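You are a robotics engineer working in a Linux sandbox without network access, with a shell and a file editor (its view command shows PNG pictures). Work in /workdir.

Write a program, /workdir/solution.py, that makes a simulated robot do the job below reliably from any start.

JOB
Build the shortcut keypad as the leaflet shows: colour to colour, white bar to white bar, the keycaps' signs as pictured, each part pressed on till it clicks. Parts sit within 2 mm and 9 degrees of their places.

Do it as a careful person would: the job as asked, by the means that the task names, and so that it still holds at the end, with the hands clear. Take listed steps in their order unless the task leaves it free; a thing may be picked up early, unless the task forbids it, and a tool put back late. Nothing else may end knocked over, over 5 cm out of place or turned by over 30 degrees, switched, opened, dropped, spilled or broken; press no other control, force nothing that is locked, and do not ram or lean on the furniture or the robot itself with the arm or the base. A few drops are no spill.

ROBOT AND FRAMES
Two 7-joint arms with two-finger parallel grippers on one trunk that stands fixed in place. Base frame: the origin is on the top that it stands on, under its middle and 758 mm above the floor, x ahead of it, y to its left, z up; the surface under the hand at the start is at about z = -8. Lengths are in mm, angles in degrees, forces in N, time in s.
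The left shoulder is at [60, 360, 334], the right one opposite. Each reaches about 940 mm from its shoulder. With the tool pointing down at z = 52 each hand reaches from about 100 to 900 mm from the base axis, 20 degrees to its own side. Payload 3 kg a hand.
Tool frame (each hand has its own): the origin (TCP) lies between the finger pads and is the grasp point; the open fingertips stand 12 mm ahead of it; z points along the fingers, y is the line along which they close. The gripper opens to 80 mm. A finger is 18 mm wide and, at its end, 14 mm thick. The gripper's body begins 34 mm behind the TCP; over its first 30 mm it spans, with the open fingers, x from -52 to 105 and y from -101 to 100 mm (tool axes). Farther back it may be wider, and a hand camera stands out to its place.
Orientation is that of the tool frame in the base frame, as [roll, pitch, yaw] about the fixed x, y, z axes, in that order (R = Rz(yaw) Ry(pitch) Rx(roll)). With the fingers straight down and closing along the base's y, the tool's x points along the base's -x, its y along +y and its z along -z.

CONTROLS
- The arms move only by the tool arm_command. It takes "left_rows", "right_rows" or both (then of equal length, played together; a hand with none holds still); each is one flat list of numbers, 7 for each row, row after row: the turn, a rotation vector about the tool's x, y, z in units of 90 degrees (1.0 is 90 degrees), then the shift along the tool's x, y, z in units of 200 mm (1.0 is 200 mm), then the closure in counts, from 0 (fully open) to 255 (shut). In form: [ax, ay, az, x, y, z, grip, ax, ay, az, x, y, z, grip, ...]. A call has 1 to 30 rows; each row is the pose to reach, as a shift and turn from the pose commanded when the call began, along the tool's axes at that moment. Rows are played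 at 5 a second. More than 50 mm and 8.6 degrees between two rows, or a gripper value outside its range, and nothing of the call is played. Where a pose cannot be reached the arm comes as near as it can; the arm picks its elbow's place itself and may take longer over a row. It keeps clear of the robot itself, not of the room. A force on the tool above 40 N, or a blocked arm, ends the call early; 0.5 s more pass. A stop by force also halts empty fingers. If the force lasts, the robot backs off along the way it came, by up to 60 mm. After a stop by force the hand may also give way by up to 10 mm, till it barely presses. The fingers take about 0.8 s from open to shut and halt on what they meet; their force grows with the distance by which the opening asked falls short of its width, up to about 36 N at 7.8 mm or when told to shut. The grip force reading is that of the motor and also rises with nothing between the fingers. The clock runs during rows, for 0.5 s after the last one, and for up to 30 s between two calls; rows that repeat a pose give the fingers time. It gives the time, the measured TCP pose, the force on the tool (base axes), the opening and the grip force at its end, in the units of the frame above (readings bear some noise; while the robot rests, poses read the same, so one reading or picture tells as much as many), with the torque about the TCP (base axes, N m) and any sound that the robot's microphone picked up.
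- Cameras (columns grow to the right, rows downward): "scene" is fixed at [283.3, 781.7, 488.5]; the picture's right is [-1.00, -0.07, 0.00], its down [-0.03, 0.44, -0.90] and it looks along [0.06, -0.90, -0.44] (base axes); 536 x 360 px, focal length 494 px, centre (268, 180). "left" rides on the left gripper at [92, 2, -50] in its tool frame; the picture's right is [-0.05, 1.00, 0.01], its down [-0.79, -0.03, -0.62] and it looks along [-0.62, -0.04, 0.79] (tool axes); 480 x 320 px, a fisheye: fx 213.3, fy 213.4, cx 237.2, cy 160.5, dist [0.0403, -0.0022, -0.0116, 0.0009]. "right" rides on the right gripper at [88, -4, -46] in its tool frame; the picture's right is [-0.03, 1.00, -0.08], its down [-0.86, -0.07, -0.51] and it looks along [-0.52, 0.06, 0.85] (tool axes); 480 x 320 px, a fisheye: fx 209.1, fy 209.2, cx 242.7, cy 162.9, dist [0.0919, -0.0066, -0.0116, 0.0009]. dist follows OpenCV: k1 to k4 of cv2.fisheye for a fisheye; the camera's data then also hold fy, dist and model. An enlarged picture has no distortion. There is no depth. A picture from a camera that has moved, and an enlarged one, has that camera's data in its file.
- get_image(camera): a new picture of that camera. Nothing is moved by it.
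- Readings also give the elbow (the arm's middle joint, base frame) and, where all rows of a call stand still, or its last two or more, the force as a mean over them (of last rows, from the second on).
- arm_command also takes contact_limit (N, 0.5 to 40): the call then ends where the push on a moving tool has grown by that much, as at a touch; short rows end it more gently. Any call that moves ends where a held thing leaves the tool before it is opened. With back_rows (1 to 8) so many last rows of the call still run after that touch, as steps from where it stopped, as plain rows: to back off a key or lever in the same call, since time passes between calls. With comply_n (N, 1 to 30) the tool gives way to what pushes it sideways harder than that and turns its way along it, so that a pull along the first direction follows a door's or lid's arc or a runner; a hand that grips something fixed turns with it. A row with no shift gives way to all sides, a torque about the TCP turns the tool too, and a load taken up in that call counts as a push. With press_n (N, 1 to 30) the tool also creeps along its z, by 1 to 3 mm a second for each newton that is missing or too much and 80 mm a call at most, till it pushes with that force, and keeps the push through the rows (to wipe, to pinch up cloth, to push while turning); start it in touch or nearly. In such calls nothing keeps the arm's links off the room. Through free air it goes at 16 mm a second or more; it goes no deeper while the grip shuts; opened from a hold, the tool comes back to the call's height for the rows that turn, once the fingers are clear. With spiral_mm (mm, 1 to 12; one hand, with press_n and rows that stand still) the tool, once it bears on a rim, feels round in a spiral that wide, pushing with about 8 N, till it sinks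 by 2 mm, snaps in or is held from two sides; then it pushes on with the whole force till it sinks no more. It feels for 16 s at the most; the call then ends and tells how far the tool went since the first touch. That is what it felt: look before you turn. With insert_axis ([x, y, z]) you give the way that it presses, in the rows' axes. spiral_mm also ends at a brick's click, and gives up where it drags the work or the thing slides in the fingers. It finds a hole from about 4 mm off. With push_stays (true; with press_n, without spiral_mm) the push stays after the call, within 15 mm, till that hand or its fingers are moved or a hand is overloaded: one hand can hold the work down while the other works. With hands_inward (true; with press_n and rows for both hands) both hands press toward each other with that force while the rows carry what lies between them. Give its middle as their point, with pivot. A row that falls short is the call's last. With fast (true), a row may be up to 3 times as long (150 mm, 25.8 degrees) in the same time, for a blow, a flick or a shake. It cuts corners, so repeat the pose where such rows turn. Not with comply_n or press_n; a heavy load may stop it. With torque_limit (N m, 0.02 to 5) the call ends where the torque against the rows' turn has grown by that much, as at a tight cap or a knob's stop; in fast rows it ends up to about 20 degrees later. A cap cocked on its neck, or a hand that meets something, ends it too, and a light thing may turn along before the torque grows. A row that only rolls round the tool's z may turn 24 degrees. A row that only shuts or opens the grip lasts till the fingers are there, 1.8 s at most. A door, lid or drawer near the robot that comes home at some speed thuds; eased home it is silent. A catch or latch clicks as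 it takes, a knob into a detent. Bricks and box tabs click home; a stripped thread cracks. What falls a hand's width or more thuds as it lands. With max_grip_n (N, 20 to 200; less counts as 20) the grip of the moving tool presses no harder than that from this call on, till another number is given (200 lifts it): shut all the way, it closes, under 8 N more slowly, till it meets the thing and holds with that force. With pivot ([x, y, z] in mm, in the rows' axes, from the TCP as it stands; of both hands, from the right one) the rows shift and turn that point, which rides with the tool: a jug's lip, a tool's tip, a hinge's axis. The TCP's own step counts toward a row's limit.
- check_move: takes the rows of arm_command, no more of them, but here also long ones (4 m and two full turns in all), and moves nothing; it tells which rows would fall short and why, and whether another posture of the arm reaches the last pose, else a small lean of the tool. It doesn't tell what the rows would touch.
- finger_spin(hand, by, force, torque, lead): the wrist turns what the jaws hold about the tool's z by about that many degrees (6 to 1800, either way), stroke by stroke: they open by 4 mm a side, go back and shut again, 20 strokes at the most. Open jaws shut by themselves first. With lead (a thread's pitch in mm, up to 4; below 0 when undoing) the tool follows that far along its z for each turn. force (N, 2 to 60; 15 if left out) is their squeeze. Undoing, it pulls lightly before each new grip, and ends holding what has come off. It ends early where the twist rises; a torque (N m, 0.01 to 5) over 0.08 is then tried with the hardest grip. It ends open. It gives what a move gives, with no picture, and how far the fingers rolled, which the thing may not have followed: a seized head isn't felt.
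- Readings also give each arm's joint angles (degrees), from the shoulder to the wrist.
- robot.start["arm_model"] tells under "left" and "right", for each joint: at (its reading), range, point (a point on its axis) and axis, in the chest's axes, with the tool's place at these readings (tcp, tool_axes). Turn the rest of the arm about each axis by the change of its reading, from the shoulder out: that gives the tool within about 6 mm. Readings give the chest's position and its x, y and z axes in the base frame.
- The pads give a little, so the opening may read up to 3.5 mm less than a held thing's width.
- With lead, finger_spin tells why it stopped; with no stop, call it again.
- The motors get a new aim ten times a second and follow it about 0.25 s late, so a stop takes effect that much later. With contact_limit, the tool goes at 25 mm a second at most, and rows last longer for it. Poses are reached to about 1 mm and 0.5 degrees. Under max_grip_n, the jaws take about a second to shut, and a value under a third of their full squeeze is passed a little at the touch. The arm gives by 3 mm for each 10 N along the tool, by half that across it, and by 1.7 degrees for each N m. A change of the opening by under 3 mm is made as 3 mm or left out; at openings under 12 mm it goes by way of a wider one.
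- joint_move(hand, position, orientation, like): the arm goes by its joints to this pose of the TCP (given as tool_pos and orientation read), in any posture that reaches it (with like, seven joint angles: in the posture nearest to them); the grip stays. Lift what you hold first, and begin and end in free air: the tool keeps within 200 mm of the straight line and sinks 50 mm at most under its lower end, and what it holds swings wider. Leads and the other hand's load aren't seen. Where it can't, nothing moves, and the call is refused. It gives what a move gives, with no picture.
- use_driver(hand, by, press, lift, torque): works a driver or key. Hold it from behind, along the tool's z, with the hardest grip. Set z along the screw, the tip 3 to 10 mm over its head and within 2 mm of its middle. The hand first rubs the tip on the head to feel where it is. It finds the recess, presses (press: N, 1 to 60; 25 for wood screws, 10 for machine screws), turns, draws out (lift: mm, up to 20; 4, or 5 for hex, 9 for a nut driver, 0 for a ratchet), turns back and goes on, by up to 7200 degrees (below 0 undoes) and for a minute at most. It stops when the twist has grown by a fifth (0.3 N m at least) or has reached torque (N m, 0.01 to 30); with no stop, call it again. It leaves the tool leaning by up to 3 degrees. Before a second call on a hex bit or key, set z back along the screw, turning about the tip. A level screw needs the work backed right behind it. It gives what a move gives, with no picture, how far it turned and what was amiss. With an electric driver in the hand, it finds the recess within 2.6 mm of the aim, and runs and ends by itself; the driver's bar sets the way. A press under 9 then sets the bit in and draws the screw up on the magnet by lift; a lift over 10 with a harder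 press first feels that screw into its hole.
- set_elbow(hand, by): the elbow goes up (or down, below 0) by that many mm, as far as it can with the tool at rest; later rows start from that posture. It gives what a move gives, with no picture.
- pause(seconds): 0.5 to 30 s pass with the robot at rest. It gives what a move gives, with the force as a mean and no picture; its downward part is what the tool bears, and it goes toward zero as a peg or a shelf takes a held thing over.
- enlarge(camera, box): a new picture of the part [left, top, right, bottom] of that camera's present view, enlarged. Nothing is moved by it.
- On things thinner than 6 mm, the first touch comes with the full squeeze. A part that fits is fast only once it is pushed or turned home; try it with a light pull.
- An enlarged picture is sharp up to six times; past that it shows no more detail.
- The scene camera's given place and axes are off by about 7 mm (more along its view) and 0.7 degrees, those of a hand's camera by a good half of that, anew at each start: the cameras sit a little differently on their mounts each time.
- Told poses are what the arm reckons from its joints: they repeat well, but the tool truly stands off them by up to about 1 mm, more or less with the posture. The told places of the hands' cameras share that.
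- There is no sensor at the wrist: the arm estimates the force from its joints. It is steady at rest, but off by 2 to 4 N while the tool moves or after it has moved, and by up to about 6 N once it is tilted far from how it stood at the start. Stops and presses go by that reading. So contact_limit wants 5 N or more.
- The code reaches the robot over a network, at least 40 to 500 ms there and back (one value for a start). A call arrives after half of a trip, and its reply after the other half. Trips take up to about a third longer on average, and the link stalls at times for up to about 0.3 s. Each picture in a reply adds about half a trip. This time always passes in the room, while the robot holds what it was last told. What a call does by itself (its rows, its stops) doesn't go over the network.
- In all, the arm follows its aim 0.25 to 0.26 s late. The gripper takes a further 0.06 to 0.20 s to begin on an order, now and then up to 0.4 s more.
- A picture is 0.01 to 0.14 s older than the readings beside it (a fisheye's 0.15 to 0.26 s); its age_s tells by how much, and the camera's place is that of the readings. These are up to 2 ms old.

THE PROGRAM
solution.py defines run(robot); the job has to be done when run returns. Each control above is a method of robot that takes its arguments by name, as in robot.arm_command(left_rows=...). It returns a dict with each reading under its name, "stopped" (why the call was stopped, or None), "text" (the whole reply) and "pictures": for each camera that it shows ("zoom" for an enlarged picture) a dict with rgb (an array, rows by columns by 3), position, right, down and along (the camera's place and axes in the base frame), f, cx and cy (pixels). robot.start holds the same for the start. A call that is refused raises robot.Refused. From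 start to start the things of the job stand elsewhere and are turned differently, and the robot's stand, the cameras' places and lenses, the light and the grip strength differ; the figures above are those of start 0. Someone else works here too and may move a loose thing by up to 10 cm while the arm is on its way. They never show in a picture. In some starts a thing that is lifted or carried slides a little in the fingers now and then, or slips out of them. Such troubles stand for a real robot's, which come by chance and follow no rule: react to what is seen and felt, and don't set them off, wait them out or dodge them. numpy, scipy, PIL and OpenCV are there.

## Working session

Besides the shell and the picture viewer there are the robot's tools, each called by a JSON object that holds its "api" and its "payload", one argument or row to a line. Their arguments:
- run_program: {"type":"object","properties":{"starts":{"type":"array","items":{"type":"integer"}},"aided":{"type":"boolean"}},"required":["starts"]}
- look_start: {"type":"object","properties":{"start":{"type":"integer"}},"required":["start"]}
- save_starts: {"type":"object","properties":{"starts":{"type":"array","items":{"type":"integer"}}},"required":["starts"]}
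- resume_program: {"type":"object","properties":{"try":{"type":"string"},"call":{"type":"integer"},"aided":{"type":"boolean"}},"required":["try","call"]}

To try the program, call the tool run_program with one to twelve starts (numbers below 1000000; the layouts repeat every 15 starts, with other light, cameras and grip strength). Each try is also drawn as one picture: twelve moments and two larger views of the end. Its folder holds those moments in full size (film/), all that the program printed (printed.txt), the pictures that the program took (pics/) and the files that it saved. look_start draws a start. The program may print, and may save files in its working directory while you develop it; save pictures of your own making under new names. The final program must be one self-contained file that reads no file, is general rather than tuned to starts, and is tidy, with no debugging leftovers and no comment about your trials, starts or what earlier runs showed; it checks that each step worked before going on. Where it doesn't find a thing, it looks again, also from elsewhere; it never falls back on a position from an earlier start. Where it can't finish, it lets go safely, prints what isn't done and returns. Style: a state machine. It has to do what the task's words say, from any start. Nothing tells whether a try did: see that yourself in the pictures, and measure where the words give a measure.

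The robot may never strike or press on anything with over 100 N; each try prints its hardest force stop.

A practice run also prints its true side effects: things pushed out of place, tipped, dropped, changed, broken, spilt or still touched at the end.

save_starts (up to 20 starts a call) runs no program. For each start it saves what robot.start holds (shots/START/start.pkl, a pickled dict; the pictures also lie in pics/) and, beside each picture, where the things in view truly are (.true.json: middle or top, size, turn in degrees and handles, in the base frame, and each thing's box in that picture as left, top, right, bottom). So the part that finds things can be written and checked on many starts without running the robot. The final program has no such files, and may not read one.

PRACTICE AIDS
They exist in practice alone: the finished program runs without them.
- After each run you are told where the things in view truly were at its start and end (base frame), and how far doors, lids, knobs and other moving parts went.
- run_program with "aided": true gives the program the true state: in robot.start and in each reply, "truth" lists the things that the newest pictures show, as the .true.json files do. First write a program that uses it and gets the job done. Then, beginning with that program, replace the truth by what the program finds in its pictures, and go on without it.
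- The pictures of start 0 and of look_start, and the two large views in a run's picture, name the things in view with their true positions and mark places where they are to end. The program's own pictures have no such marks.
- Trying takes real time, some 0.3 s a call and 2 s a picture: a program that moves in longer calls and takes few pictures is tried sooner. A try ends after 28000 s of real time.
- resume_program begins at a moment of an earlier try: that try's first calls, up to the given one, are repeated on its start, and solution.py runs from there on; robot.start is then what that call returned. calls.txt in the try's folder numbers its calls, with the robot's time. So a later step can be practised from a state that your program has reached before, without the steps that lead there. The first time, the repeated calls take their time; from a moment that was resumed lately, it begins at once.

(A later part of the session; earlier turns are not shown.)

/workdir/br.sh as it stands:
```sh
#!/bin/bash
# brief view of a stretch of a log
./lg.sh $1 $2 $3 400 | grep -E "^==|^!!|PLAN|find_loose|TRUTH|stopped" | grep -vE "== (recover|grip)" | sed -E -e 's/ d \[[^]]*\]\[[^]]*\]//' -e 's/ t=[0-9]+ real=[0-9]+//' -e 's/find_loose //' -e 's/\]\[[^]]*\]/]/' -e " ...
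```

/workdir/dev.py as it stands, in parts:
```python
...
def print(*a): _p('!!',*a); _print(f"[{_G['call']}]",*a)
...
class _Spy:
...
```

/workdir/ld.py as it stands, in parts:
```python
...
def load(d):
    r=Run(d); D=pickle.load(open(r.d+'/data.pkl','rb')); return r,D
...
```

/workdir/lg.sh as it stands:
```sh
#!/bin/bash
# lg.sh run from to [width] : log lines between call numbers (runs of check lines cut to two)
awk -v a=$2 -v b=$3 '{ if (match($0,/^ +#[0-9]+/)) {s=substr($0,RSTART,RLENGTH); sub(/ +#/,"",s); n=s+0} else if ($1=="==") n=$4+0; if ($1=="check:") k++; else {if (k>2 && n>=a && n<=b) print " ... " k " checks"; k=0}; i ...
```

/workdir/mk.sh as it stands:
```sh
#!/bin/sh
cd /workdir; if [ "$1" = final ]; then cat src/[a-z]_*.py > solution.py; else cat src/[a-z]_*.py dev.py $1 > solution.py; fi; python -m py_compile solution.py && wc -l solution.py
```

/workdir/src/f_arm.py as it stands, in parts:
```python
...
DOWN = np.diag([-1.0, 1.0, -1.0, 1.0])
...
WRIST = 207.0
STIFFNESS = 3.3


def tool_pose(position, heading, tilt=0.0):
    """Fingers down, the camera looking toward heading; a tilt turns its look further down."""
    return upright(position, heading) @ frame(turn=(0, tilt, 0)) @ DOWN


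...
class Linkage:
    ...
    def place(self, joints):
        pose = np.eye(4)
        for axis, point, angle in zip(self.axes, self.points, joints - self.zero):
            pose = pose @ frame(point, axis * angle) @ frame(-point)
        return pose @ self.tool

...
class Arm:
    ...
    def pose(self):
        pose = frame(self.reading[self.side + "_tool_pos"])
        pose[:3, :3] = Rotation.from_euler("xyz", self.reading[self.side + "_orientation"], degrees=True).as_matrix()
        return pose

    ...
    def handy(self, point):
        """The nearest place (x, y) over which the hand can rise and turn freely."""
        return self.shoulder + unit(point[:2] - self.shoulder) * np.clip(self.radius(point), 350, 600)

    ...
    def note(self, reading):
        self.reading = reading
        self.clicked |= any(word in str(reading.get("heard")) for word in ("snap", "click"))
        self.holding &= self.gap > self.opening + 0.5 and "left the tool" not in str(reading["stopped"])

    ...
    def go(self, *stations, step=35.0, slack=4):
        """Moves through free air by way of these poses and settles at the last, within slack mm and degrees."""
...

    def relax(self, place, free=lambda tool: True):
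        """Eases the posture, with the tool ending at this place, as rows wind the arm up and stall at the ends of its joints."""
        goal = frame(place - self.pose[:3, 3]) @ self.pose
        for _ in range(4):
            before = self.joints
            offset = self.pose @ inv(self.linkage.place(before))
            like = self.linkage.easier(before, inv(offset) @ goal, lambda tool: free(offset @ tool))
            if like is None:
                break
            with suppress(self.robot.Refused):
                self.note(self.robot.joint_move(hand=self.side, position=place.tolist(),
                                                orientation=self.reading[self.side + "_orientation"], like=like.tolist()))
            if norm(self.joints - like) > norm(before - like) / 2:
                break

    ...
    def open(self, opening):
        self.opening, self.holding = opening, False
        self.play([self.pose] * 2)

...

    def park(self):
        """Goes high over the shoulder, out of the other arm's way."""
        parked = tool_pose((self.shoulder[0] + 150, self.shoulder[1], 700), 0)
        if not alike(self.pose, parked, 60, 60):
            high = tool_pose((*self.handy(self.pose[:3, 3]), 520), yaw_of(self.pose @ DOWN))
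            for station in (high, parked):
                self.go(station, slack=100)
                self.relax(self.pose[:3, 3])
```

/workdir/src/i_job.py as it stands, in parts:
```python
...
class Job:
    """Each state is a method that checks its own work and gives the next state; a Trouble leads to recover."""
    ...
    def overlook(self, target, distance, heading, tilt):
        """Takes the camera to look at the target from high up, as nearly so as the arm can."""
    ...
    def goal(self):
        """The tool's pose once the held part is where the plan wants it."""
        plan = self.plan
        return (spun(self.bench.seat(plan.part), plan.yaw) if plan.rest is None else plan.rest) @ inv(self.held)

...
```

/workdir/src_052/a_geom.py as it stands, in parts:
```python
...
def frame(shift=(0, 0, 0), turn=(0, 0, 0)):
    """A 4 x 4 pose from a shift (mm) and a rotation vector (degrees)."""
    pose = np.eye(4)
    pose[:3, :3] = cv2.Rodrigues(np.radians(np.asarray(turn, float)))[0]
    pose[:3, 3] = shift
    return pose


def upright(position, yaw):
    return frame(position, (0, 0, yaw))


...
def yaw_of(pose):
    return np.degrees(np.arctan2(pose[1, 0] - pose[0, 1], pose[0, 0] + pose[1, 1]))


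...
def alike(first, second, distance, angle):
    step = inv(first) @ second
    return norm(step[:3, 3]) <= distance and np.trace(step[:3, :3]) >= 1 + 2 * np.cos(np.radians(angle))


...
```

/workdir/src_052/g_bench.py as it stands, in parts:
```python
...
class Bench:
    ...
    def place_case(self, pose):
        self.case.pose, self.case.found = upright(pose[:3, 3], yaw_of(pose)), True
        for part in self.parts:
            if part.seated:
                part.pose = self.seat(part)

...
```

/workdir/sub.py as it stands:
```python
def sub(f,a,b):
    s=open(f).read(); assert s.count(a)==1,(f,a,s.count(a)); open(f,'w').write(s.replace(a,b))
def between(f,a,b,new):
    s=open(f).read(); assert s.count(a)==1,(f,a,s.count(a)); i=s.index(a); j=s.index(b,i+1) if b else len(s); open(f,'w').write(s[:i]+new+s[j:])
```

View /workdir/runs/056_start24/film.png

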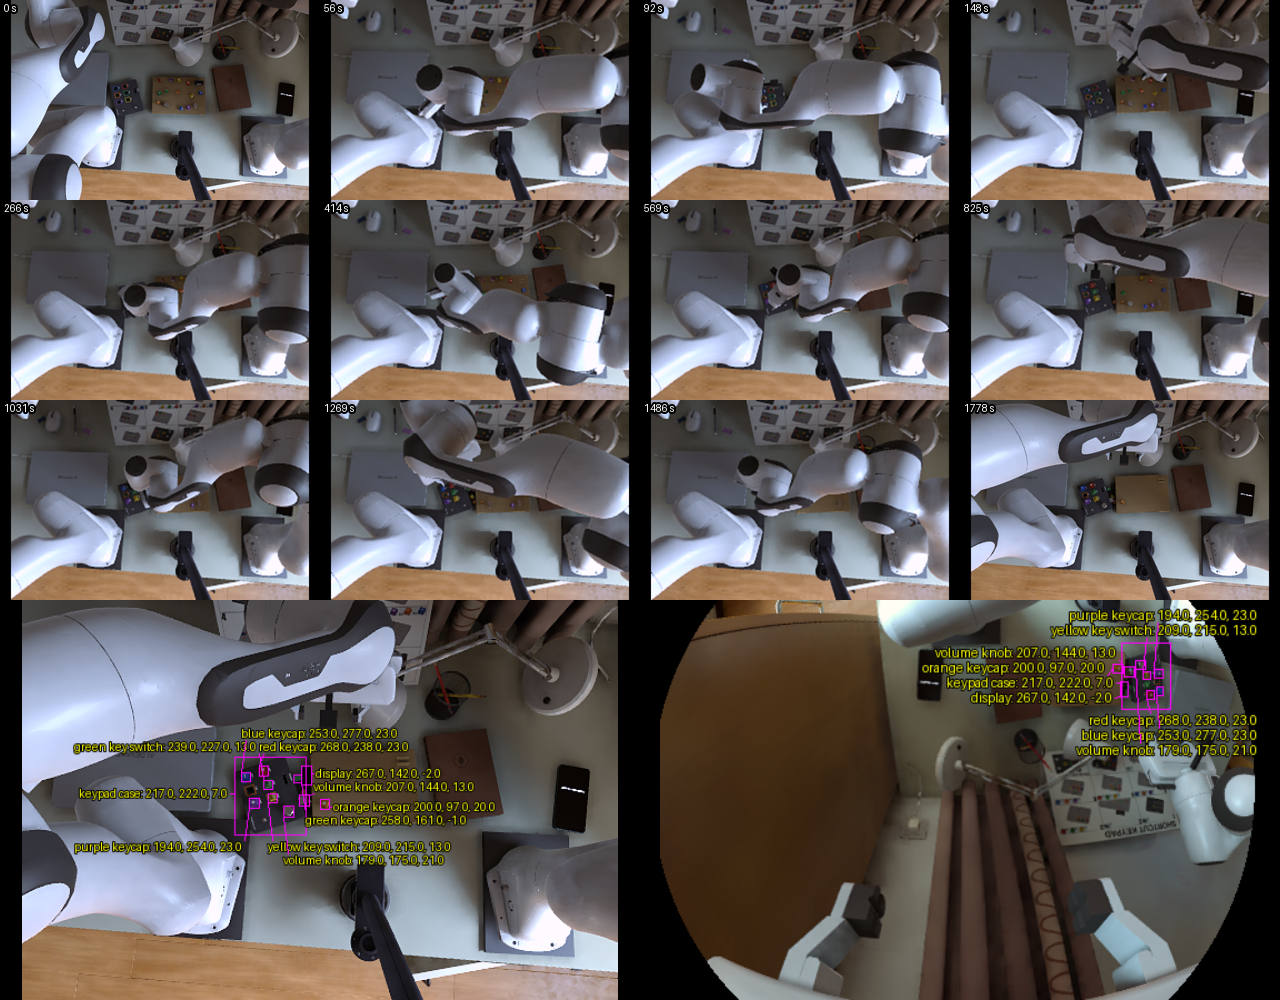

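```bash
cd /workdir && ./lg.sh 056_start24 150 215 240 | grep -v "PART\|settle\|TRUTH\|joint_move" | sed -E 's/ d \[[^]]*\]\[[^]]*\]//; s/stopped in row ([0-9]+) \([a-z]+ hand\): /S\1 /' | cut -c1-150 | tail -62; echo; ./br.sh 056_start24 419 480 120 | grep -v " v[0-9]" | tail -20;  ./lg.sh 056_start24 690 714 240 | grep -v "PART\|settle\|TRUTH\|find_" | cut -c1-170
```

```text
 #153 3r [250.6, 153.3, 56.1] Fz 0.6 gap 52.5 
 #154 2r [251.6, 152.1, 56.1] Fz 1.1 gap 52.5 
!! Setback in carry: dropped display
== recover call 154 t=175 real=173 right display
 #155 2r [251.4, 152.3, 57.3] Fz -0.8 gap 52.5 
== survey call 155 t=176 real=174 right display
 #158 11r [265.8, 178.1, 306.4] Fz -0.3 gap 79.5 
 find_loose v44 display q=0.43 [228.73 249.87 18.66][ 5.9 -38.9 15.2] hue 0.00 tilt 39 under -0.3
 find_loose v45 display q=0.41 [205.13 120.27 0.24][-87.7 -18.4 17.5] hue 0.00 tilt 89 under -20.7
 find_loose v46 display q=0.42 [202.39 238.36 18.46][-10.8 37.7 30.5] hue 0.00 tilt 39 under -0.3
 find_loose v44 display q=0.57 [215.9 246.35 11.1 ][ -0. -0. -157.5] hue 0.00 tilt 0 under -0.3
 find_loose v44 display q=0.50 [231.4 209.54 11.1 ][ -0. -0. -157.4] hue 0.00 tilt 0 under -0.3
 find_loose v45 display q=0.47 [243.45 136.51 0.45][-87.8 -18.7 17. ] hue 0.00 tilt 89 under -20.7
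 find_loose v45 display q=0.73 [264.61 140.89 5.41][ 12.4 -178.5 -1.3] hue 0.00 tilt 179 under -20.7
 find_loose v47 display q=0.37 [220.37 256.09 12.33][38.6 8. 23.5] hue 0.00 tilt 39 under -0.3
== slide_case call 163 t=179 real=289 right knob
 #165 18r [171.4, 159.5, 48.9] Fz 0.8 gap 29.7 
 #167 10r {'contact_limit': 8} [171.5, 159.5, 27.7] Fz 0.9 gap 29.7 
 #168 2r [171.9, 159.7, 27.8] Fz 1.0 gap 5.4 
 #169 6r {'contact_limit': 12} [164.8, 174.4, 27.7] Fz 0.2 gap 5.7 
 #170 2r [165.0, 175.0, 29.1] Fz -1.1 gap 29.7 
 #171 4r [164.8, 174.8, 56.5] Fz -1.4 gap 29.7 
== find_case call 171 t=245 real=301 right knob
 #174 22r [241.0, 164.7, 324.3] Fz -1.7 gap 79.5 
 find v49 case q=1.00 [227.84 219.03 11.61][ -0.1 0.1 -163.5] 
== slide_case call 176 t=250 real=307 right knob
 #178 25r [163.4, 172.7, 48.3] Fz 0.6 gap 29.7 
 #179 10r {'contact_limit': 8} [164.0, 173.4, 28.5] Fz 0.7 gap 29.7 
 #180 2r [164.2, 173.5, 28.5] Fz -0.8 gap 5.7 
 #181 4r {'contact_limit': 12} [160.9, 181.9, 28.2] Fz -0.1 gap 5.7 
 #182 2r [160.9, 182.0, 29.3] Fz 1.5 gap 29.7 
 #183 4r [161.4, 182.0, 56.8] Fz -2.5 gap 29.7 
== find_case call 183 t=266 real=316 right knob
 #186 21r [225.0, 173.9, 324.9] Fz -2.3 gap 80.1 
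 find v51 case q=1.00 [226.5 223.21 11.12][ -0. 0.1 -166.3] 
== approach call 188 t=272 real=322 right display
 PLAN cost 22.2 right yaw None rest [216.63 57.82 30.27][89.2 90.1 54.6] grasp -9/13 twist 165 radius 546 hand 79 fingers [47.89 3.69]
 #191 30r [262.7, 111.3, 144.6] Fz 1.2 gap 48.0 [ 48 14 18 131 -4 41 -163]
 #192 10r [270.6, 98.1, 108.7] Fz -1.1 gap 48.0 [ 46 20 21 128 -19 45 -196]
 find_loose v52 display q=0.64 [266.08 140.43 5.15][ 11.9 -179. -0.4] hue 0.00 tilt 179 under -20.7
 #195 6r [265.6, 146.2, 48.4] Fz 0.7 gap 48.0 [ 52 33 17 118 -24 44 -191]
 find_loose v53 display q=0.73 [255.89 173.31 9.9 ][ -4.1 57.2 -161.8] hue 0.00 tilt 39 under -2.7
== slide_case call 196 t=292 real=352 right knob
 #198 22r [159.5, 180.8, 48.3] Fz -1.1 gap 30.0 
 #199 10r {'contact_limit': 8} [160.0, 180.4, 27.6] Fz -0.1 gap 30.0 
 #200 2r [160.1, 180.8, 27.9] Fz -0.3 gap 5.7 
 #201 8r {'contact_limit': 12} [183.2, 171.8, 27.8] Fz 0.4 gap 5.4 
 #202 2r [183.4, 171.9, 29.1] Fz -0.8 gap 29.4 
 #203 4r [183.6, 171.5, 56.7] Fz -0.3 gap 29.4 
== find_case call 203 t=314 real=363 right knob
 #206 16r [223.2, 161.0, 326.4] Fz -0.7 gap 80.1 
 find v55 case q=1.00 [242.06 221.92 11.52][ -0. 0. -158.7] 
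== change_arm call 208 t=318 real=377 right display
 #211 8r [262.1, 90.4, 306.9] Fz 0.1 gap 80.1 
 #212 8r [261.2, 90.5, 520.6] Fz -1.0 gap 80.1 
 #213 15r [229.1, -180.3, 628.3] Fz 0.4 gap 80.1 ['the right forearm leant on something, up to 52 N', 'hardest press of base, trunk or arm so far: 36 
!! Setback in change_arm: S10 the arm was blocked (forearm on something outside); the commanded pose is now the measured one
== recover call 213 t=334 real=384 right display
 #214 2r [229.2, -180.3, 628.3] Fz 0.5 gap 80.1 ['the right forearm leant on something, up to 16 N', 'hardest press of base, trunk or arm so far: 36 N
!! GAVE UP display
== approach call 214 t=335 real=384 right yellow switch
 PLAN cost 0.1 right yaw 0 rest None grasp -0/0 twist 35 radius 365 hand 45 fingers [24.52 10.59]

!! Setback in carry: dropped orange switch
== survey call 420 right orange switch
== slide_case call 429 right display
 #434 8r {'contact_limit': 12} [249, 207, 25] Fz 2.4 gap 0.0 ['hardest press of base, trunk or arm so far: 36 N', 'stopp
== find_case call 436 right display
== slide_case call 441 right display
== find_case call 448 right display
== slide_case call 453 right display
== find_case call 460 right display
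== slide_case call 465 right display
== find_case call 472 right display
!! Setback in choose: there is no safe way to take the orange switch
== map_room call 478 right orange switch
 #691 6r [224.4, 142.7, 48.0] Fz -1.0 gap 23.7 ['hardest press of base, trunk or arm so far: 36 N'] [ 37 36 36 121 -40 46 -175]
 #692 joint_move [ 45 33 27 121 -33 43 -179] [199.0, -167.0, 558.1] 
 #693 joint_move [ 61 30 12 122 -20 40 -188] [156.8, -152.0, 567.0] 
!! Setback in approach: the yellow keycap is not where it was
== recover call 694 t=1104 real=1233 right yellow keycap
 #695 2r [224.5, 142.7, 56.1] Fz -1.6 gap 23.7 ['hardest press of base, trunk or arm so far: 36 N'] 
== survey call 695 t=1108 real=1235 right yellow keycap
 #698 30r [246.2, 147.5, 244.6] Fz -2.7 gap 80.1 ['hardest press of base, trunk or arm so far: 36 N'] 
 #699 14r [254.2, 148.1, 306.8] Fz -2.2 gap 80.1 ['hardest press of base, trunk or arm so far: 36 N'] 
== change_arm call 701 t=1118 real=1250 right yellow keycap
 #704 8r [261.1, 119.7, 307.3] Fz -1.8 gap 80.1 ['hardest press of base, trunk or arm so far: 36 N'] 
 #705 8r [261.3, 120.3, 519.8] Fz -0.6 gap 80.1 ['hardest press of base, trunk or arm so far: 36 N'] 
 #706 16r [227.0, -201.1, 638.7] Fz -1.0 gap 80.1 ['the right forearm leant on something, up to 64 N', 'hardest press of base, trunk or arm so far: 62 N', 'stopped in row
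!! Setback in change_arm: stopped in row 12 (right hand): the arm was blocked (forearm on something outside); the commanded pose is now the measured one
== recover call 706 t=1132 real=1256 right yellow keycap
 #707 2r [227.0, -201.1, 638.6] Fz -1.1 gap 80.1 ['hardest press of base, trunk or arm so far: 62 N'] 
== change_arm call 707 t=1134 real=1258 right yellow keycap
 #710 18r [261.6, 119.7, 307.2] Fz 1.0 gap 80.1 ['hardest press of base, trunk or arm so far: 62 N'] 
 #711 8r [261.2, 118.8, 520.1] Fz 1.1 gap 80.1 ['hardest press of base, trunk or arm so far: 62 N'] 
 #712 16r [226.7, -200.8, 640.6] Fz -0.7 gap 80.1 ['the right forearm leant on something, up to 41 N', 'hardest press of base, trunk or arm so far: 62 N', 'stopped in row
!! Setback in change_arm: stopped in row 12 (right hand): the arm was blocked (forearm on something outside); the commanded pose is now the measured one
== recover call 712 t=1144 real=1263 right yellow keycap
 #713 2r [226.8, -200.9, 640.6] Fz -0.7 gap 80.1 ['the right forearm leant on something, up to 12 N', 'hardest press of base, trunk or arm so far: 62 N'] 
== change_arm call 713 t=1145 real=1264 right yellow keycap
```

```bash
cd /workdir && grep -c "leant on" runs/*/log.txt | grep -v ":0"; grep -h -m1 "leant on" runs/*/log.txt | sed -e 's/  */ /g' | cut -c1-170; python - <<'EOF'
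import pickle,numpy as np
for s in list(range(15))+[24]:
    st=pickle.load(open(f'/workdir/shots/{s}/start.pkl','rb')); p=st['pictures']['scene']; print(s,np.round(p['position']),np.round(p['along'],2),[k for k in st if 'head' in k], np.round(st['chest position']))
EOF
grep -A6 -m3 "== change_arm" runs/056_start24/log.txt | cut -c1-60; sed -n '211,214p' runs/056_start24/calls.txt
```

```text
runs/023_start20/log.txt:3
runs/031_start57/log.txt:1
runs/039_start20/log.txt:3
runs/039_start23/log.txt:1
runs/040_start20/log.txt:1
runs/040_start23/log.txt:1
runs/044_start20/log.txt:1
runs/056_start24/log.txt:11
 #52 7r [264.2, 212.2, 99.6] F [-0.2, -1.3, -0.8] gap 0.0 ['the right forearm leant on something, up to 37 N', 'hardest press of base, trunk or arm so far: 33 N', 'stoppe
 #42 9r [254.6, 289.0, 91.3] F [0.8, -2.0, 0.1] gap 80.0 ['the right forearm leant on something, up to 7 N']
 #337 11r [369.4, 26.8, 117.2] F [-0.4, 0.1, -2.2] gap 23.2 ['the right wrist leant on something, up to 7 N'] 
 #455 11r [357.6, -58.7, 92.6] F [-0.3, 0.1, 1.2] gap 18.7 ['the left wrist leant on something, up to 7 N'] 
 #1282 26r [316.4, -28.3, 86.2] F [-1.5, 1.7, -2.1] gap 27.2 ['the right forearm leant on something, up to 37 N', 'stopped in row 22 (right hand): the arm was blocked; th
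 #838 11r [370.9, -4.4, 69.4] F [0.4, 0.6, 1.4] gap 18.7 ['the left wrist leant on something, up to 12 N', 'stopped in row 8 (left hand): the arm was blocked; the command
 #563 10r [262.1, 75.7, 72.3] F [0.2, -2.1, 0.7] gap 14.4 ['the right forearm leant on something, up to 84 N', 'hardest press of base, trunk or arm so far: 76 N', 'stoppe
 #213 15r [229.1, -180.3, 628.3] F [-0.2, 1.4, 0.4] gap 80.1 ['the right forearm leant on something, up to 52 N', 'hardest press of base, trunk or arm so far: 36 N', 'sto
0 [283. 782. 488.] [ 0.06 -0.9  -0.44] [] [  0.  -0. 334.]
1 [   37. -1036.   313.] [ 0.35  0.91 -0.21] [] [  0.  -0. 334.]
2 [ 12.  85. 934.] [ 0.4  -0.09 -0.91] [] [  0.   0. 334.]
3 [-184.  274.  314.] [ 0.65 -0.73 -0.21] [] [  0.   0. 334.]
4 [156. 725. 352.] [ 0.35 -0.9  -0.27] [] [  0.   0. 334.]
5 [ 36. 685. 645.] [ 0.43 -0.71 -0.55] [] [ -0.  -0. 334.]
6 [ 83. 742. 315.] [ 0.36 -0.91 -0.21] [] [  0.   0. 334.]
7 [-146.  304.  802.] [ 0.47 -0.41 -0.78] [] [ -0.   0. 334.]
8 [-95.  -1. 884.] [ 0.43 -0.01 -0.9 ] ['head pan, tilt'] [ -0.  -0. 334.]
9 [-96. 269. 934.] [ 0.37 -0.23 -0.9 ] [] [  0.  -0. 334.]
10 [  50. -694.  666.] [ 0.44  0.7  -0.56] [] [  0.  -0. 334.]
11 [-102.   23.  882.] [ 0.38  0.15 -0.91] ['head pan, tilt'] [ -0.  -0. 334.]
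12 [ 44. 128. 951.] [ 0.21  0.02 -0.98] [] [ -0.  -0. 334.]
13 [-92.  12. 888.] [ 0.48  0.09 -0.87] ['head pan, tilt'] [ -0.   0. 334.]
14 [-312.  472.  438.] [ 0.63 -0.68 -0.37] [] [  0.  -0. 334.]
24 [ 39. 101. 994.] [ 0.18  0.01 -0.98] [] [ -0.  -0. 334.]
== change_arm call 208 t=318 real=377 right display
      #211 8r  [262.1, 90.4, 306.9] F [-1.7, 1.7, 0.1] gap 8
      #212 8r  [261.2, 90.5, 520.6] F [-0.4, -0.4, -1.0] gap
      #213 15r  [229.1, -180.3, 628.3] F [-0.2, 1.4, 0.4] ga
!! Setback in change_arm: stopped in row 10 (right hand): th
== recover call 213 t=334 real=384 right display
      #214 2r  [229.2, -180.3, 628.3] F [-0.3, 1.2, 0.5] gap
--
== change_arm call 701 t=1118 real=1250 right yellow keycap
      #704 8r  [261.1, 119.7, 307.3] F [0.1, 0.8, -1.8] gap 
      #705 8r  [261.3, 120.3, 519.8] F [-1.0, -2.8, -0.6] ga
      #706 16r  [227.0, -201.1, 638.7] F [-2.8, 1.2, -1.0] g
!! Setback in change_arm: stopped in row 12 (right hand): th
== recover call 706 t=1132 real=1256 right yellow keycap
      #707 2r  [227.0, -201.1, 638.6] F [-2.8, 1.2, -1.1] ga
== change_arm call 707 t=1134 real=1258 right yellow keycap
      #710 18r  [261.6, 119.7, 307.2] F [-0.3, -0.3, 1.0] ga
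      #711 8r  [261.2, 118.8, 520.1] F [-1.7, 0.1, 1.1] gap 
      #712 16r  [226.7, -200.8, 640.6] F [-2.4, 0.3, -0.7] g
!! Setback in change_arm: stopped in row 12 (right hand): th
== recover call 712 t=1144 real=1263 right yellow keycap
      #713 2r  [226.8, -200.9, 640.6] F [-2.5, 0.2, -0.7] ga
211 331.0 s arm_command
212 333.9 s arm_command
213 334.9 s arm_command
214 335.1 s check_move
```

```bash
cd /workdir && cp -r src src_056 && cat > x12.py <<'EOF'
def run(robot):
    r=robot.pause(seconds=.5); print(r['text'])
    for c in ('scene','left','right'): robot.get_image(camera=c)
EOF
./mk.sh x12.py
```

```text
2110 solution.py
```

{"api": "resume_program", "payload": {
  "try": "056_start24",
  "call": 213
}}

```text
start 24: the program ran to its end; ended at 338 s after 4 calls; force stops 0; side effects: none; picture: runs/057_start24/film.png
truly, at the start (base frame, mm): keypad case middle [212.0, 258.0, 7.0], turned -162.0 degrees; red key switch middle [296.0, 113.0, 22.0], turned -158.0 degrees; red keycap middle [292.0, -15.0, 20.0], turned 76.0 degrees; green key switch middle [247.0, 81.0, 22.0], turned -86.0 degrees; green keycap middle [238.0, 111.0, 20.0], turned -167.0 degrees; yellow key switch middle [235.0, -31.0, 22.0], turned -134.0 degrees; yellow keycap middle [304.0, 27.0, 20.0], turned 106.0 degrees; blue key switch middle [174.0, 13.0, 22.0], turned -176.0 degrees; blue keycap middle [249.0, -72.0, 20.0], turned 11.0 degrees; orange key switch middle [247.0, 30.0, 22.0], turned 43.0 degrees; orange keycap middle [196.0, 115.0, 20.0], turned 155.0 degrees; purple key switch middle [301.0, 63.0, 22.0], turned 82.0 degrees; purple keycap middle [181.0, -19.0, 20.0], turned 23.0 degrees; volume knob middle [190.0, -49.0, 22.0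], turned -128.0 degrees; volume knob middle [186.0, 79.0, 22.0], turned -169.0 degrees; display middle [293.0, -63.0, 22.0], turned 92.0 degrees
truly, at the end (base frame, mm): 
[0] clock: 337.4
left_tool_pos: [210.7, 360.4, 699.9]
left_orientation: [-180.0, 0.1, 179.8]
left_wrist_force: [-0.3, -0.1, -0.8]
left_mean force: [-0.28, -0.08, -0.7]
left_wrist_torque: [-0.15, -0.06, 0.11]
left_finger_gap: 80.1
left_gripper_force: 0.1
left_joint angles: [39.1, -51.8, -9.2, 100.0, -9.7, 130.9, 26.7]
left_elbow: [-85.0, 494.9, 593.0]
right_tool_pos: [228.6, -181.2, 628.9]
right_orientation: [-180.0, 0.5, -179.7]
right_wrist_force: [-0.4, -0.4, -0.6]
right_mean force: [-0.33, -0.35, -0.59]
right_wrist_torque: [0.02, 0.08, 0.08]
right_finger_gap: 80.1
right_gripper_force: 0.1
right_joint angles: [86.1, -49.7, -16.0, 112.6, -13.9, 115.1, 69.2]
right_elbow: [69.9, -551.1, 599.0]
the right forearm leant on something, up to 9 N
chest position: [-0.1, 0.1, 333.8]
chest axes: [[1.0, 0.0, -0.0001], [0.0, 1.0, -0.0002], [0.0001, 0.0002, 1.0]]
hardest press of base, trunk or arm so far: 73 N
stops so far: 1
```

```bash
cd /workdir && ls runs/057_start24/pics runs/057_start24/film | head -30; python - <<'EOF'
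import cv2,glob,numpy as np
fs=sorted(glob.glob('/workdir/runs/057_start24/pics/*.png'))[-3:]+['/workdir/shots/24/pics/000_scene.png']
ims=[cv2.resize(cv2.convertScaleAbs(cv2.imread(f),alpha=1.6),(640,428)) for f in fs]
cv2.imwrite('/workdir/v/a.png',np.vstack([np.hstack(ims[:2]),np.hstack(ims[2:])]))
EOF
```

```text
runs/057_start24/film:
00_0s.png
01_19s.png
02_49s.png
03_67s.png
04_85s.png
05_105s.png
06_131s.png
07_156s.png
08_187s.png
09_253s.png
10_319s.png
11_338s.png

runs/057_start24/pics:
250_scene.json
250_scene.png
251_left.json
251_left.png
252_right.json
252_right.png
```

View /workdir/v/a.png

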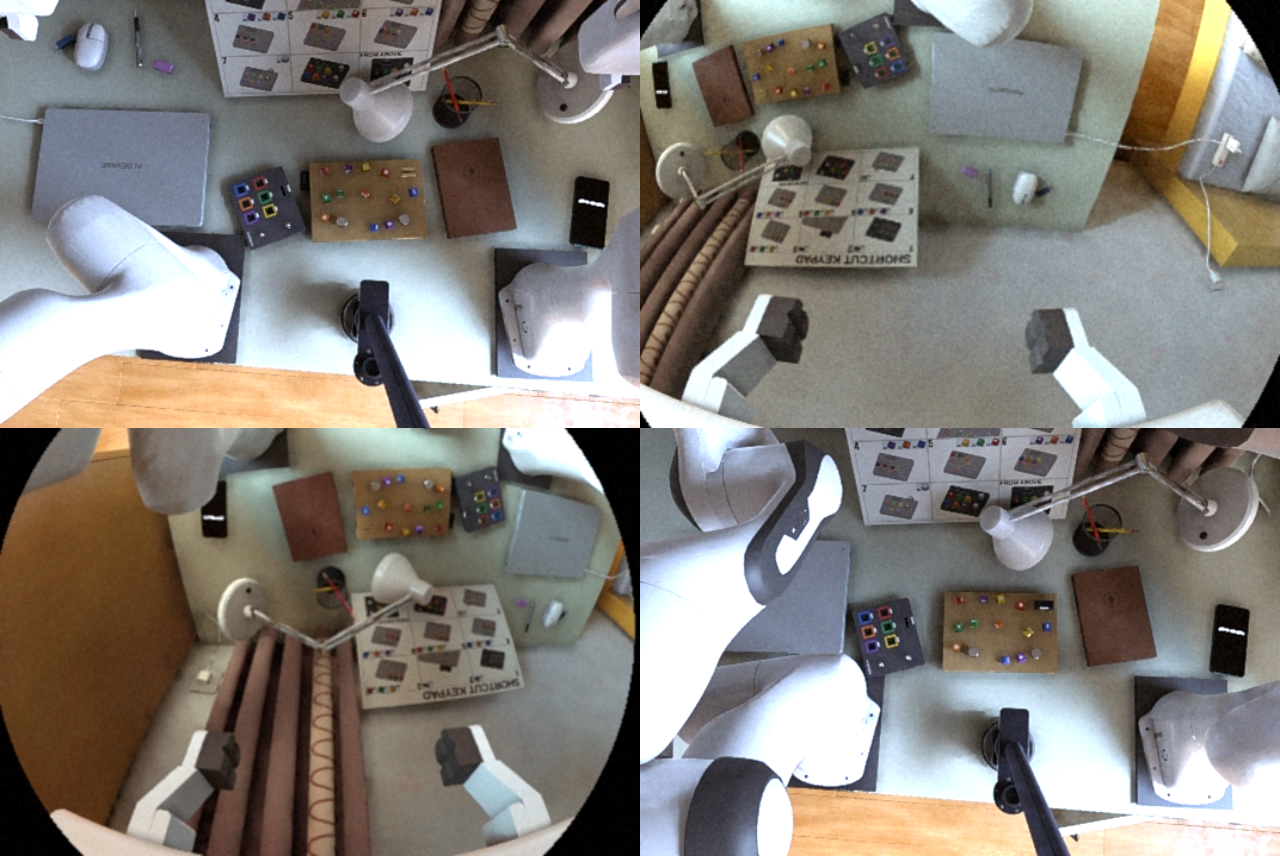

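```bash
cd /workdir && cat > e.py <<'EOF'
from sub import *
between('src/f_arm.py','    def park(self):',None,'''    def park(self):
        """Goes high over the shoulder, out of the other arm's way; by the joints, as rows would swing the elbow out aside."""
        parked = tool_pose((self.shoulder[0] + 150, self.shoulder[1], 700), 0)
        if not alike(self.pose, parked, 60, 60):
            self.go(tool_pose((*self.handy(self.pose[:3, 3]), 520), yaw_of(self.pose @ DOWN)), slack=100)
            self.relax(self.pose[:3, 3])
            self.swing(parked, ELBOW_BACK)
            self.go(parked, slack=100)
''')
sub('src/f_arm.py','''            with suppress(self.robot.Refused):
                self.note(self.robot.joint_move(hand=self.side, position=place.tolist(),
                                                orientation=self.reading[self.side + "_orientation"], like=like.tolist()))
''','''            self.swing(goal, like)
''')
sub('src/f_arm.py','''    def relax(self, place, free''','''    def swing(self, goal, like):
        """Goes by the joints, to a posture like this one, if the robot finds a way."""
        angles = Rotation.from_matrix(goal[:3, :3]).as_euler("xyz", degrees=True)
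        with suppress(self.robot.Refused):
            self.note(self.robot.joint_move(hand=self.side, position=goal[:3, 3].tolist(), orientation=angles.tolist(), like=like.tolist()))

    def relax(self, place, free''')
sub('src/f_arm.py','''STIFFNESS = 3.3
''','''STIFFNESS = 3.3
ELBOW_BACK = np.array([0, -50, 0, 100, 0, 130, 0.0])
''')
EOF
python e.py && cat > x13.py <<'EOF'
def run(robot):
    j=Job(_Spy(robot)); b=j.bench; b.place_case(upright((251,163,11.7),-106.7))
    for p in b.parts: p.pose=frame((250,0,15))
    j.park()
    for a in j.arms: print(a.side,a.joints,a.reading[a.side+'_elbow'])
    for a,y in ((j.arms[1],120),(j.arms[0],-120),(j.arms[1],-100),(j.arms[0],100),(j.arms[1],-400)):
        j.arm=a; j.overlook(np.r_[a.handy(np.array([230,y,0])),12],380,0,28); j0=a.joints; a.park(); print(a.side,j0,a.joints,a.reading[a.side+'_elbow'])
EOF
./mk.sh x13.py; ./br.sh 056_start19 745 870 130 | head -50
```

```text
2119 solution.py
!! Setback in carry: dropped knob
== survey call 748 left knob
 v176 knob q=0.53 [240 62 29] hue 0.00 tilt 88 under -0.3 T tilt 180 err [-114 70. 21]
 v177 knob q=0.36 [192 86 19 ] hue 0.00 tilt 0 under -0.3 T tilt 180 err [-169 97 19]
 v178 knob q=0.23 [366 7.25 -0.4 ] hue 0.00 tilt 0 under -20 T tilt 180 err [ 4.9 18 -0.7]
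 v179 knob q=0.33 [458 -22 8.32] hue 0.00 tilt 60 under -20 T tilt 180 err [102 -14 4.2]
 v180 knob q=0.21 [310 81 29] hue 0.00 tilt 88 under -0.3 T tilt 180 err [-44 89 21]
 v177 knob q=0.50 [215. 77 29] hue 0.00 tilt 88 under -0.3 T tilt 180 err [-140 84 21]
 v176 knob q=0.26 [278 11 28] hue 0.00 tilt 66 under -0.3 T tilt 180 err [-87 16 23]
 v176 knob q=0.51 [231 34 29] hue 0.00 tilt 88 under -0.3 T tilt 180 err [-126 51 21]
== approach call 757 left knob
 PLAN cost 23 left yaw None rest [ 253 -146 33] grasp 44/1 twist -16 radius 356 hand 99 fingers [20 1.4 ]
 v181 knob q=0.52 [248 77 33] hue 0.14 tilt 88 under 3.6 T tilt 180 err [-107 84 25]
== approach call 761 left knob
 PLAN cost 12 left yaw None rest [ 243 -144 27] grasp 0/76 twist -109 radius 351 hand 80 fingers [24 0.07]
 v182 knob q=0.49 [253 68 33] hue 0.10 tilt 88 under 3.6 T tilt 180 err [-104 86 25]
!! Setback in approach: the knob is not where it was
== survey call 767 left knob
 v184 knob q=0.41 [185 72 29 ] hue 0.08 tilt 0 under 10 T tilt 180 err [-176 83 29]
 v184 knob q=0.46 [238 45 34] hue 0.03 tilt 180 under -0.3 T tilt 180 err [-123 56 19]
 v185 knob q=0.39 [219 145 29 ] hue 0.00 tilt 88 under -0.3 T tilt 180 err [-135 152 21]
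 v186 knob q=0.51 [179 71 34] hue 0.00 tilt 180 under -0.3 T tilt 180 err [-182 82 19]
 v184 knob q=0.51 [232 111 29] hue 0.00 tilt 88 under -0.3 T tilt 180 err [-122 118 21]
 v184 knob q=0.20 [242 130 29] hue 0.27 tilt 88 under -0.3 T tilt 180 err [-112 137 21]
 v186 knob q=0.39 [183 69 19 ] hue 0.00 tilt 0 under -0.3 T tilt 180 err [-178 80 19]
 v185 knob q=0.25 [317 79 39] hue 0.00 tilt 88 under 10 T tilt 180 err [-52 91 32]
== approach call 776 left knob
 PLAN cost 21 left yaw None rest [ 245 -154 33] grasp 29/1 twist -20 radius 310 hand 99 fingers [22 2.66]
 v187 knob q=0.69 [224 97. 36] hue 0.07 tilt 88 under 7.2 T tilt 180 err [-131. 104 29]
== approach call 780 left knob
 PLAN cost 9.6 left yaw None rest [ 243 -144 27] grasp 0/76 twist -107 radius 322 hand 99 fingers [24 0.59]
 v188 knob q=0.61 [226 84 29 ] hue 0.04 tilt 88 under -0.3 T tilt 180 err [-131 102 21]
== approach call 785 left knob
 PLAN cost 28 left yaw None rest [ 246 -139 33] grasp 42/-12 twist 88 radius 319 hand 99 fingers [23 0.67]
 v189 knob q=0.67 [224 86 23] hue 0.06 tilt 88 under -6.1 T tilt 180 err [-133 104. 15]
!! Setback in approach: the knob is not where it was
== survey call 791 left knob
 v191 knob q=0.53 [185 92 37] hue 0.00 tilt 88 under 7.8 T tilt 180 err [-170 99 29]
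 v191 knob q=0.39 [244 43 29] hue 0.00 tilt 88 under -0.3 T tilt 180 err [-124. 58. 21]
 v192 knob q=0.42 [178 63 29] hue 0.08 tilt 88 under -0.3 T tilt 180 err [-180. 81 21]
 v192 knob q=0.55 [188 69 29 ] hue 0.08 tilt 89 under -0.3 T tilt 180 err [-179 84 21]
 v191 knob q=0.63 [229 99 39] hue 0.00 tilt 88 under 10 T tilt 180 err [-136 104. 32]
 v193 knob q=0.30 [206 154 29] hue 0.00 tilt 88 under -0.3 T tilt 180 err [-149 161 21]
 v191 knob q=0.38 [238 48 29] hue 0.00 tilt 88 under -0.3 T tilt 180 err [-127 52 21]
 v193 knob q=0.04 [244 128 23] hue 0.28 tilt 21 under -0.3 T tilt 180 err [-115 137 22]
== approach call 799 left knob
 PLAN cost 19 left yaw None rest [ 285 -138 33] grasp -0/0 twist 74 radius 311 hand 99 fingers [25 5.56]
 v194 knob q=0.40 [230 100 34] hue 0.22 tilt 93 under 3.6 T tilt 180 err [-135 104 25]
!! Setback in approach: the knob is not where it was
== survey call 804 left knob
```

```bash
cd /workdir && tail -8 solution.py | cut -c1-120 && cat src/e_spot.py && python t35.py 056_start19 3 460 -175 -178 -183 181 187 188
```

```text
        _pickle.dump(dict(log=_G['log'],views=_G.get('views')),open('fits.pkl','wb')); _print(_G['brief'],'pics',_G['pic
def run(robot):
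    j=Job(_Spy(robot)); b=j.bench; b.place_case(upright((251,163,11.7),-106.7))
    for p in b.parts: p.pose=frame((250,0,15))
    j.park()
    for a in j.arms: print(a.side,a.joints,a.reading[a.side+'_elbow'])
    for a,y in ((j.arms[1],120),(j.arms[0],-120),(j.arms[1],-100),(j.arms[0],100),(j.arms[1],-400)):
        j.arm=a; j.overlook(np.r_[a.handy(np.array([230,y,0])),12],380,0,28); j0=a.joints; a.park(); print(a.side,j0,a.j


# ---------------------------------------------------------------- spotting things from far

def blurred(image, sigma):
    return cv2.GaussianBlur(image, (0, 0), sigma)


class TopView:
    """A view redrawn as seen from straight above, true to size at the height z."""

    GRAIN = 2.0

    def __init__(self, view, z):
        middle = view.on_level(view.size / 2, z)[:2]
        corners = view.on_level(view.size * oblong(1, 1, 0, 0.5, 0.5)[:, :2], z)[:, :2].clip(middle - 350, middle + 350)
        x, y = np.meshgrid(*(np.arange(low, high, self.GRAIN) for low, high in zip(corners.min(0), corners.max(0))))
        self.places = np.dstack([x, y, np.full_like(x, z)])
        pixels = view.project(self.places).astype(np.float32)
        smooth = blurred(view.log, 0.4 * self.GRAIN * view.f / (view.camera[2, 3] - z))
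        self.log = cv2.remap(smooth, pixels, None, cv2.INTER_LINEAR, borderMode=cv2.BORDER_REPLICATE)
        self.chroma = self.log @ CHROMA - np.median(view.log @ CHROMA, axis=(0, 1)).clip(-0.12, 0.08)
        self.valid = view.shows(pixels)

    def moved(self, image, offset):
        """At each place, what the image holds this far (mm) from it."""
        warp = np.c_[np.eye(2), -np.rint(offset[:2] / self.GRAIN)]
        return cv2.warpAffine(image, warp, image.shape[1::-1], flags=cv2.INTER_NEAREST, borderMode=cv2.BORDER_REPLICATE)

    def peaks(self, score, least):
        score = (score * self.valid).astype(np.float32)
        return list(zip(*np.nonzero((score >= cv2.dilate(score, np.ones((15, 15)))) & (score > least))))

    def ring(self, radius):
        """At each place, how much of an edge runs round it at this radius."""
        edges = edge_maps(self.log, [None])[0]
        return np.mean([self.moved(edge, offset) for edge, offset in zip(edges, disc(radius, 0, sides=16))], 0)

    def cases(self):
        """(score, pose) wherever the six colours lie as on the case."""
        wanted = np.array([unit(chroma_of(colour)) for colour in SOCKETS])
        wanted = ((wanted - wanted.mean(0)) / norm(wanted - wanted.mean(0))).astype(np.float32)
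        chroma, yaws, scores = blurred(self.chroma, 6 / self.GRAIN), range(0, 360, 5), []
        for yaw in yaws:
            seen = np.array([self.moved(chroma, apply(upright((0, 0, 0), yaw), (*xy, 0))) for xy in SOCKETS.values()])
            seen -= seen.mean(0)
            scores.append(np.einsum("kijc,kc->ij", seen, wanted) / np.sqrt(np.einsum("kijc,kijc->ij", seen, seen) + 0.02))
        best, which = np.max(scores, 0), np.argmax(scores, 0)
        return [(best[at], upright(self.places[at], yaws[which[at]])) for at in self.peaks(best, 0.55)]

    def parts(self, part):
        """(score, pose) wherever a patch of the part's colour and size stands out."""
        chroma = blurred(self.chroma, 3 / self.GRAIN)
        log = blurred(self.log - 0.85 * self.log.mean(2, keepdims=True), 2.5 / self.GRAIN)
        likeness = grey = np.exp(-(norm(chroma - (-0.03, -0.06), axis=2) / 0.3) ** 2)
        if part.colour:
            paint = chroma_of(part.colour)
            likeness = np.exp(-(chroma @ (unit(paint)[::-1] * (1, -1)) / 0.17) ** 2)
            likeness *= np.clip(chroma @ paint / (0.8 * paint @ paint), 0, 1) ** 2
        if part.kind == "switch":  # a tipped one may show little but its dark base
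            brightness = blurred(self.log.mean(2), 3 / self.GRAIN)
            likeness = np.maximum(likeness, grey * np.clip(blurred(brightness, 10 / self.GRAIN) - brightness, 0, 0.3))
        steps = [norm(self.moved(log, offset) - log, axis=2) for offset in disc(part.extent[0] / 2 + 6, 0, sides=12)]
        apart = np.sort(steps, axis=0)[:8].mean(0)
        apart /= apart + 0.25
        score = likeness * ((apart + self.ring(part.extent[0] / 2) - self.ring(4)) / 2 if part.round else apart)
        return [(score[at], frame(self.places[at])) for at in self.peaks(score, 0.08)]


def densest(spots, near):
    """The middle of the strongest cluster of (score, pose); those far from the point near count less."""
    places = np.array([near] + [pose[:3, 3] for _, pose in spots])
    weights = np.array([0.01] + [score for score, _ in spots]) / (1 + (norm(places - near, axis=1) / 350) ** 4)
    middle = places[((norm(places[:, None] - places, axis=2) < 110) @ weights ** 2).argmax()]
    for _ in range(2):
        middle = np.average(places, 0, weights * (norm(places - middle, axis=1) < 125))
    return middle


def stereo_points(views):
    """Points on the edges of whatever stands about, by matching views from different places."""
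    greys, masks = [], []
    for view in views:
        grey = blurred(view.log.mean(2), 0.8)
        greys.append(grey - blurred(grey, 3))
        mask = np.ones(grey.shape, np.uint8)
        corners = view.pixels(apply(inv(view.mount.true), finger_shape(view.gap).corners))
        for finger in np.split(corners.clip(-5000, 5000).astype(np.int32), 2):
            cv2.fillConvexPoly(mask, cv2.convexHull(finger), 0)
        masks.append(cv2.erode(mask, np.ones((15, 15))))
    clouds = []
    for view, grey, mask in zip(views, greys, masks):
        texture, eye = blurred(grey ** 2, 2.5), view.camera[2, 3]
        heights = eye - 1 / np.linspace(1 / (eye + 50), 1 / (0.35 * eye), 200)
        square, costs = view.size / 2 + oblong(100, 100, 0)[:, :2], []
        for z in heights:
            misfits = []
            for other, other_grey, other_mask in zip(views, greys, masks):
                if other is not view:
                    warp = cv2.getPerspectiveTransform(np.float32(other.project(view.on_level(square, z))), np.float32(square))
                    seen = cv2.warpPerspective(np.where(other_mask, other_grey, 3), warp, grey.shape[::-1], borderValue=3)
                    misfits.append(np.minimum(blurred((seen - grey) ** 2, 2.5) / (texture + 1e-6), 1))
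            costs.append(np.uint8(255 * (np.sum(misfits, 0) - np.max(misfits, 0)) / (len(misfits) - 1)))
        rows, columns = np.nonzero((mask > 0) & (texture > 0.007 ** 2))
        costs = np.array([cost[rows, columns] for cost in costs]).T
        best = costs.argmin(1)
        rival = np.where(abs(np.arange(len(heights)) - best[:, None]) > 4, costs, 255).min(1)
        sure = (costs.min(1) < 64) & (costs.min(1) < 0.4 * rival)
        clouds.append(view.on_level(np.c_[columns, rows][sure], heights[best[sure], None]))
    points = np.vstack(clouds)
    witnesses = sum(cKDTree(cloud).query(points)[0] < 4 for cloud in clouds if len(cloud))
    return np.unique(np.rint(points[witnesses >= 2] / 3), axis=0) * 3
```

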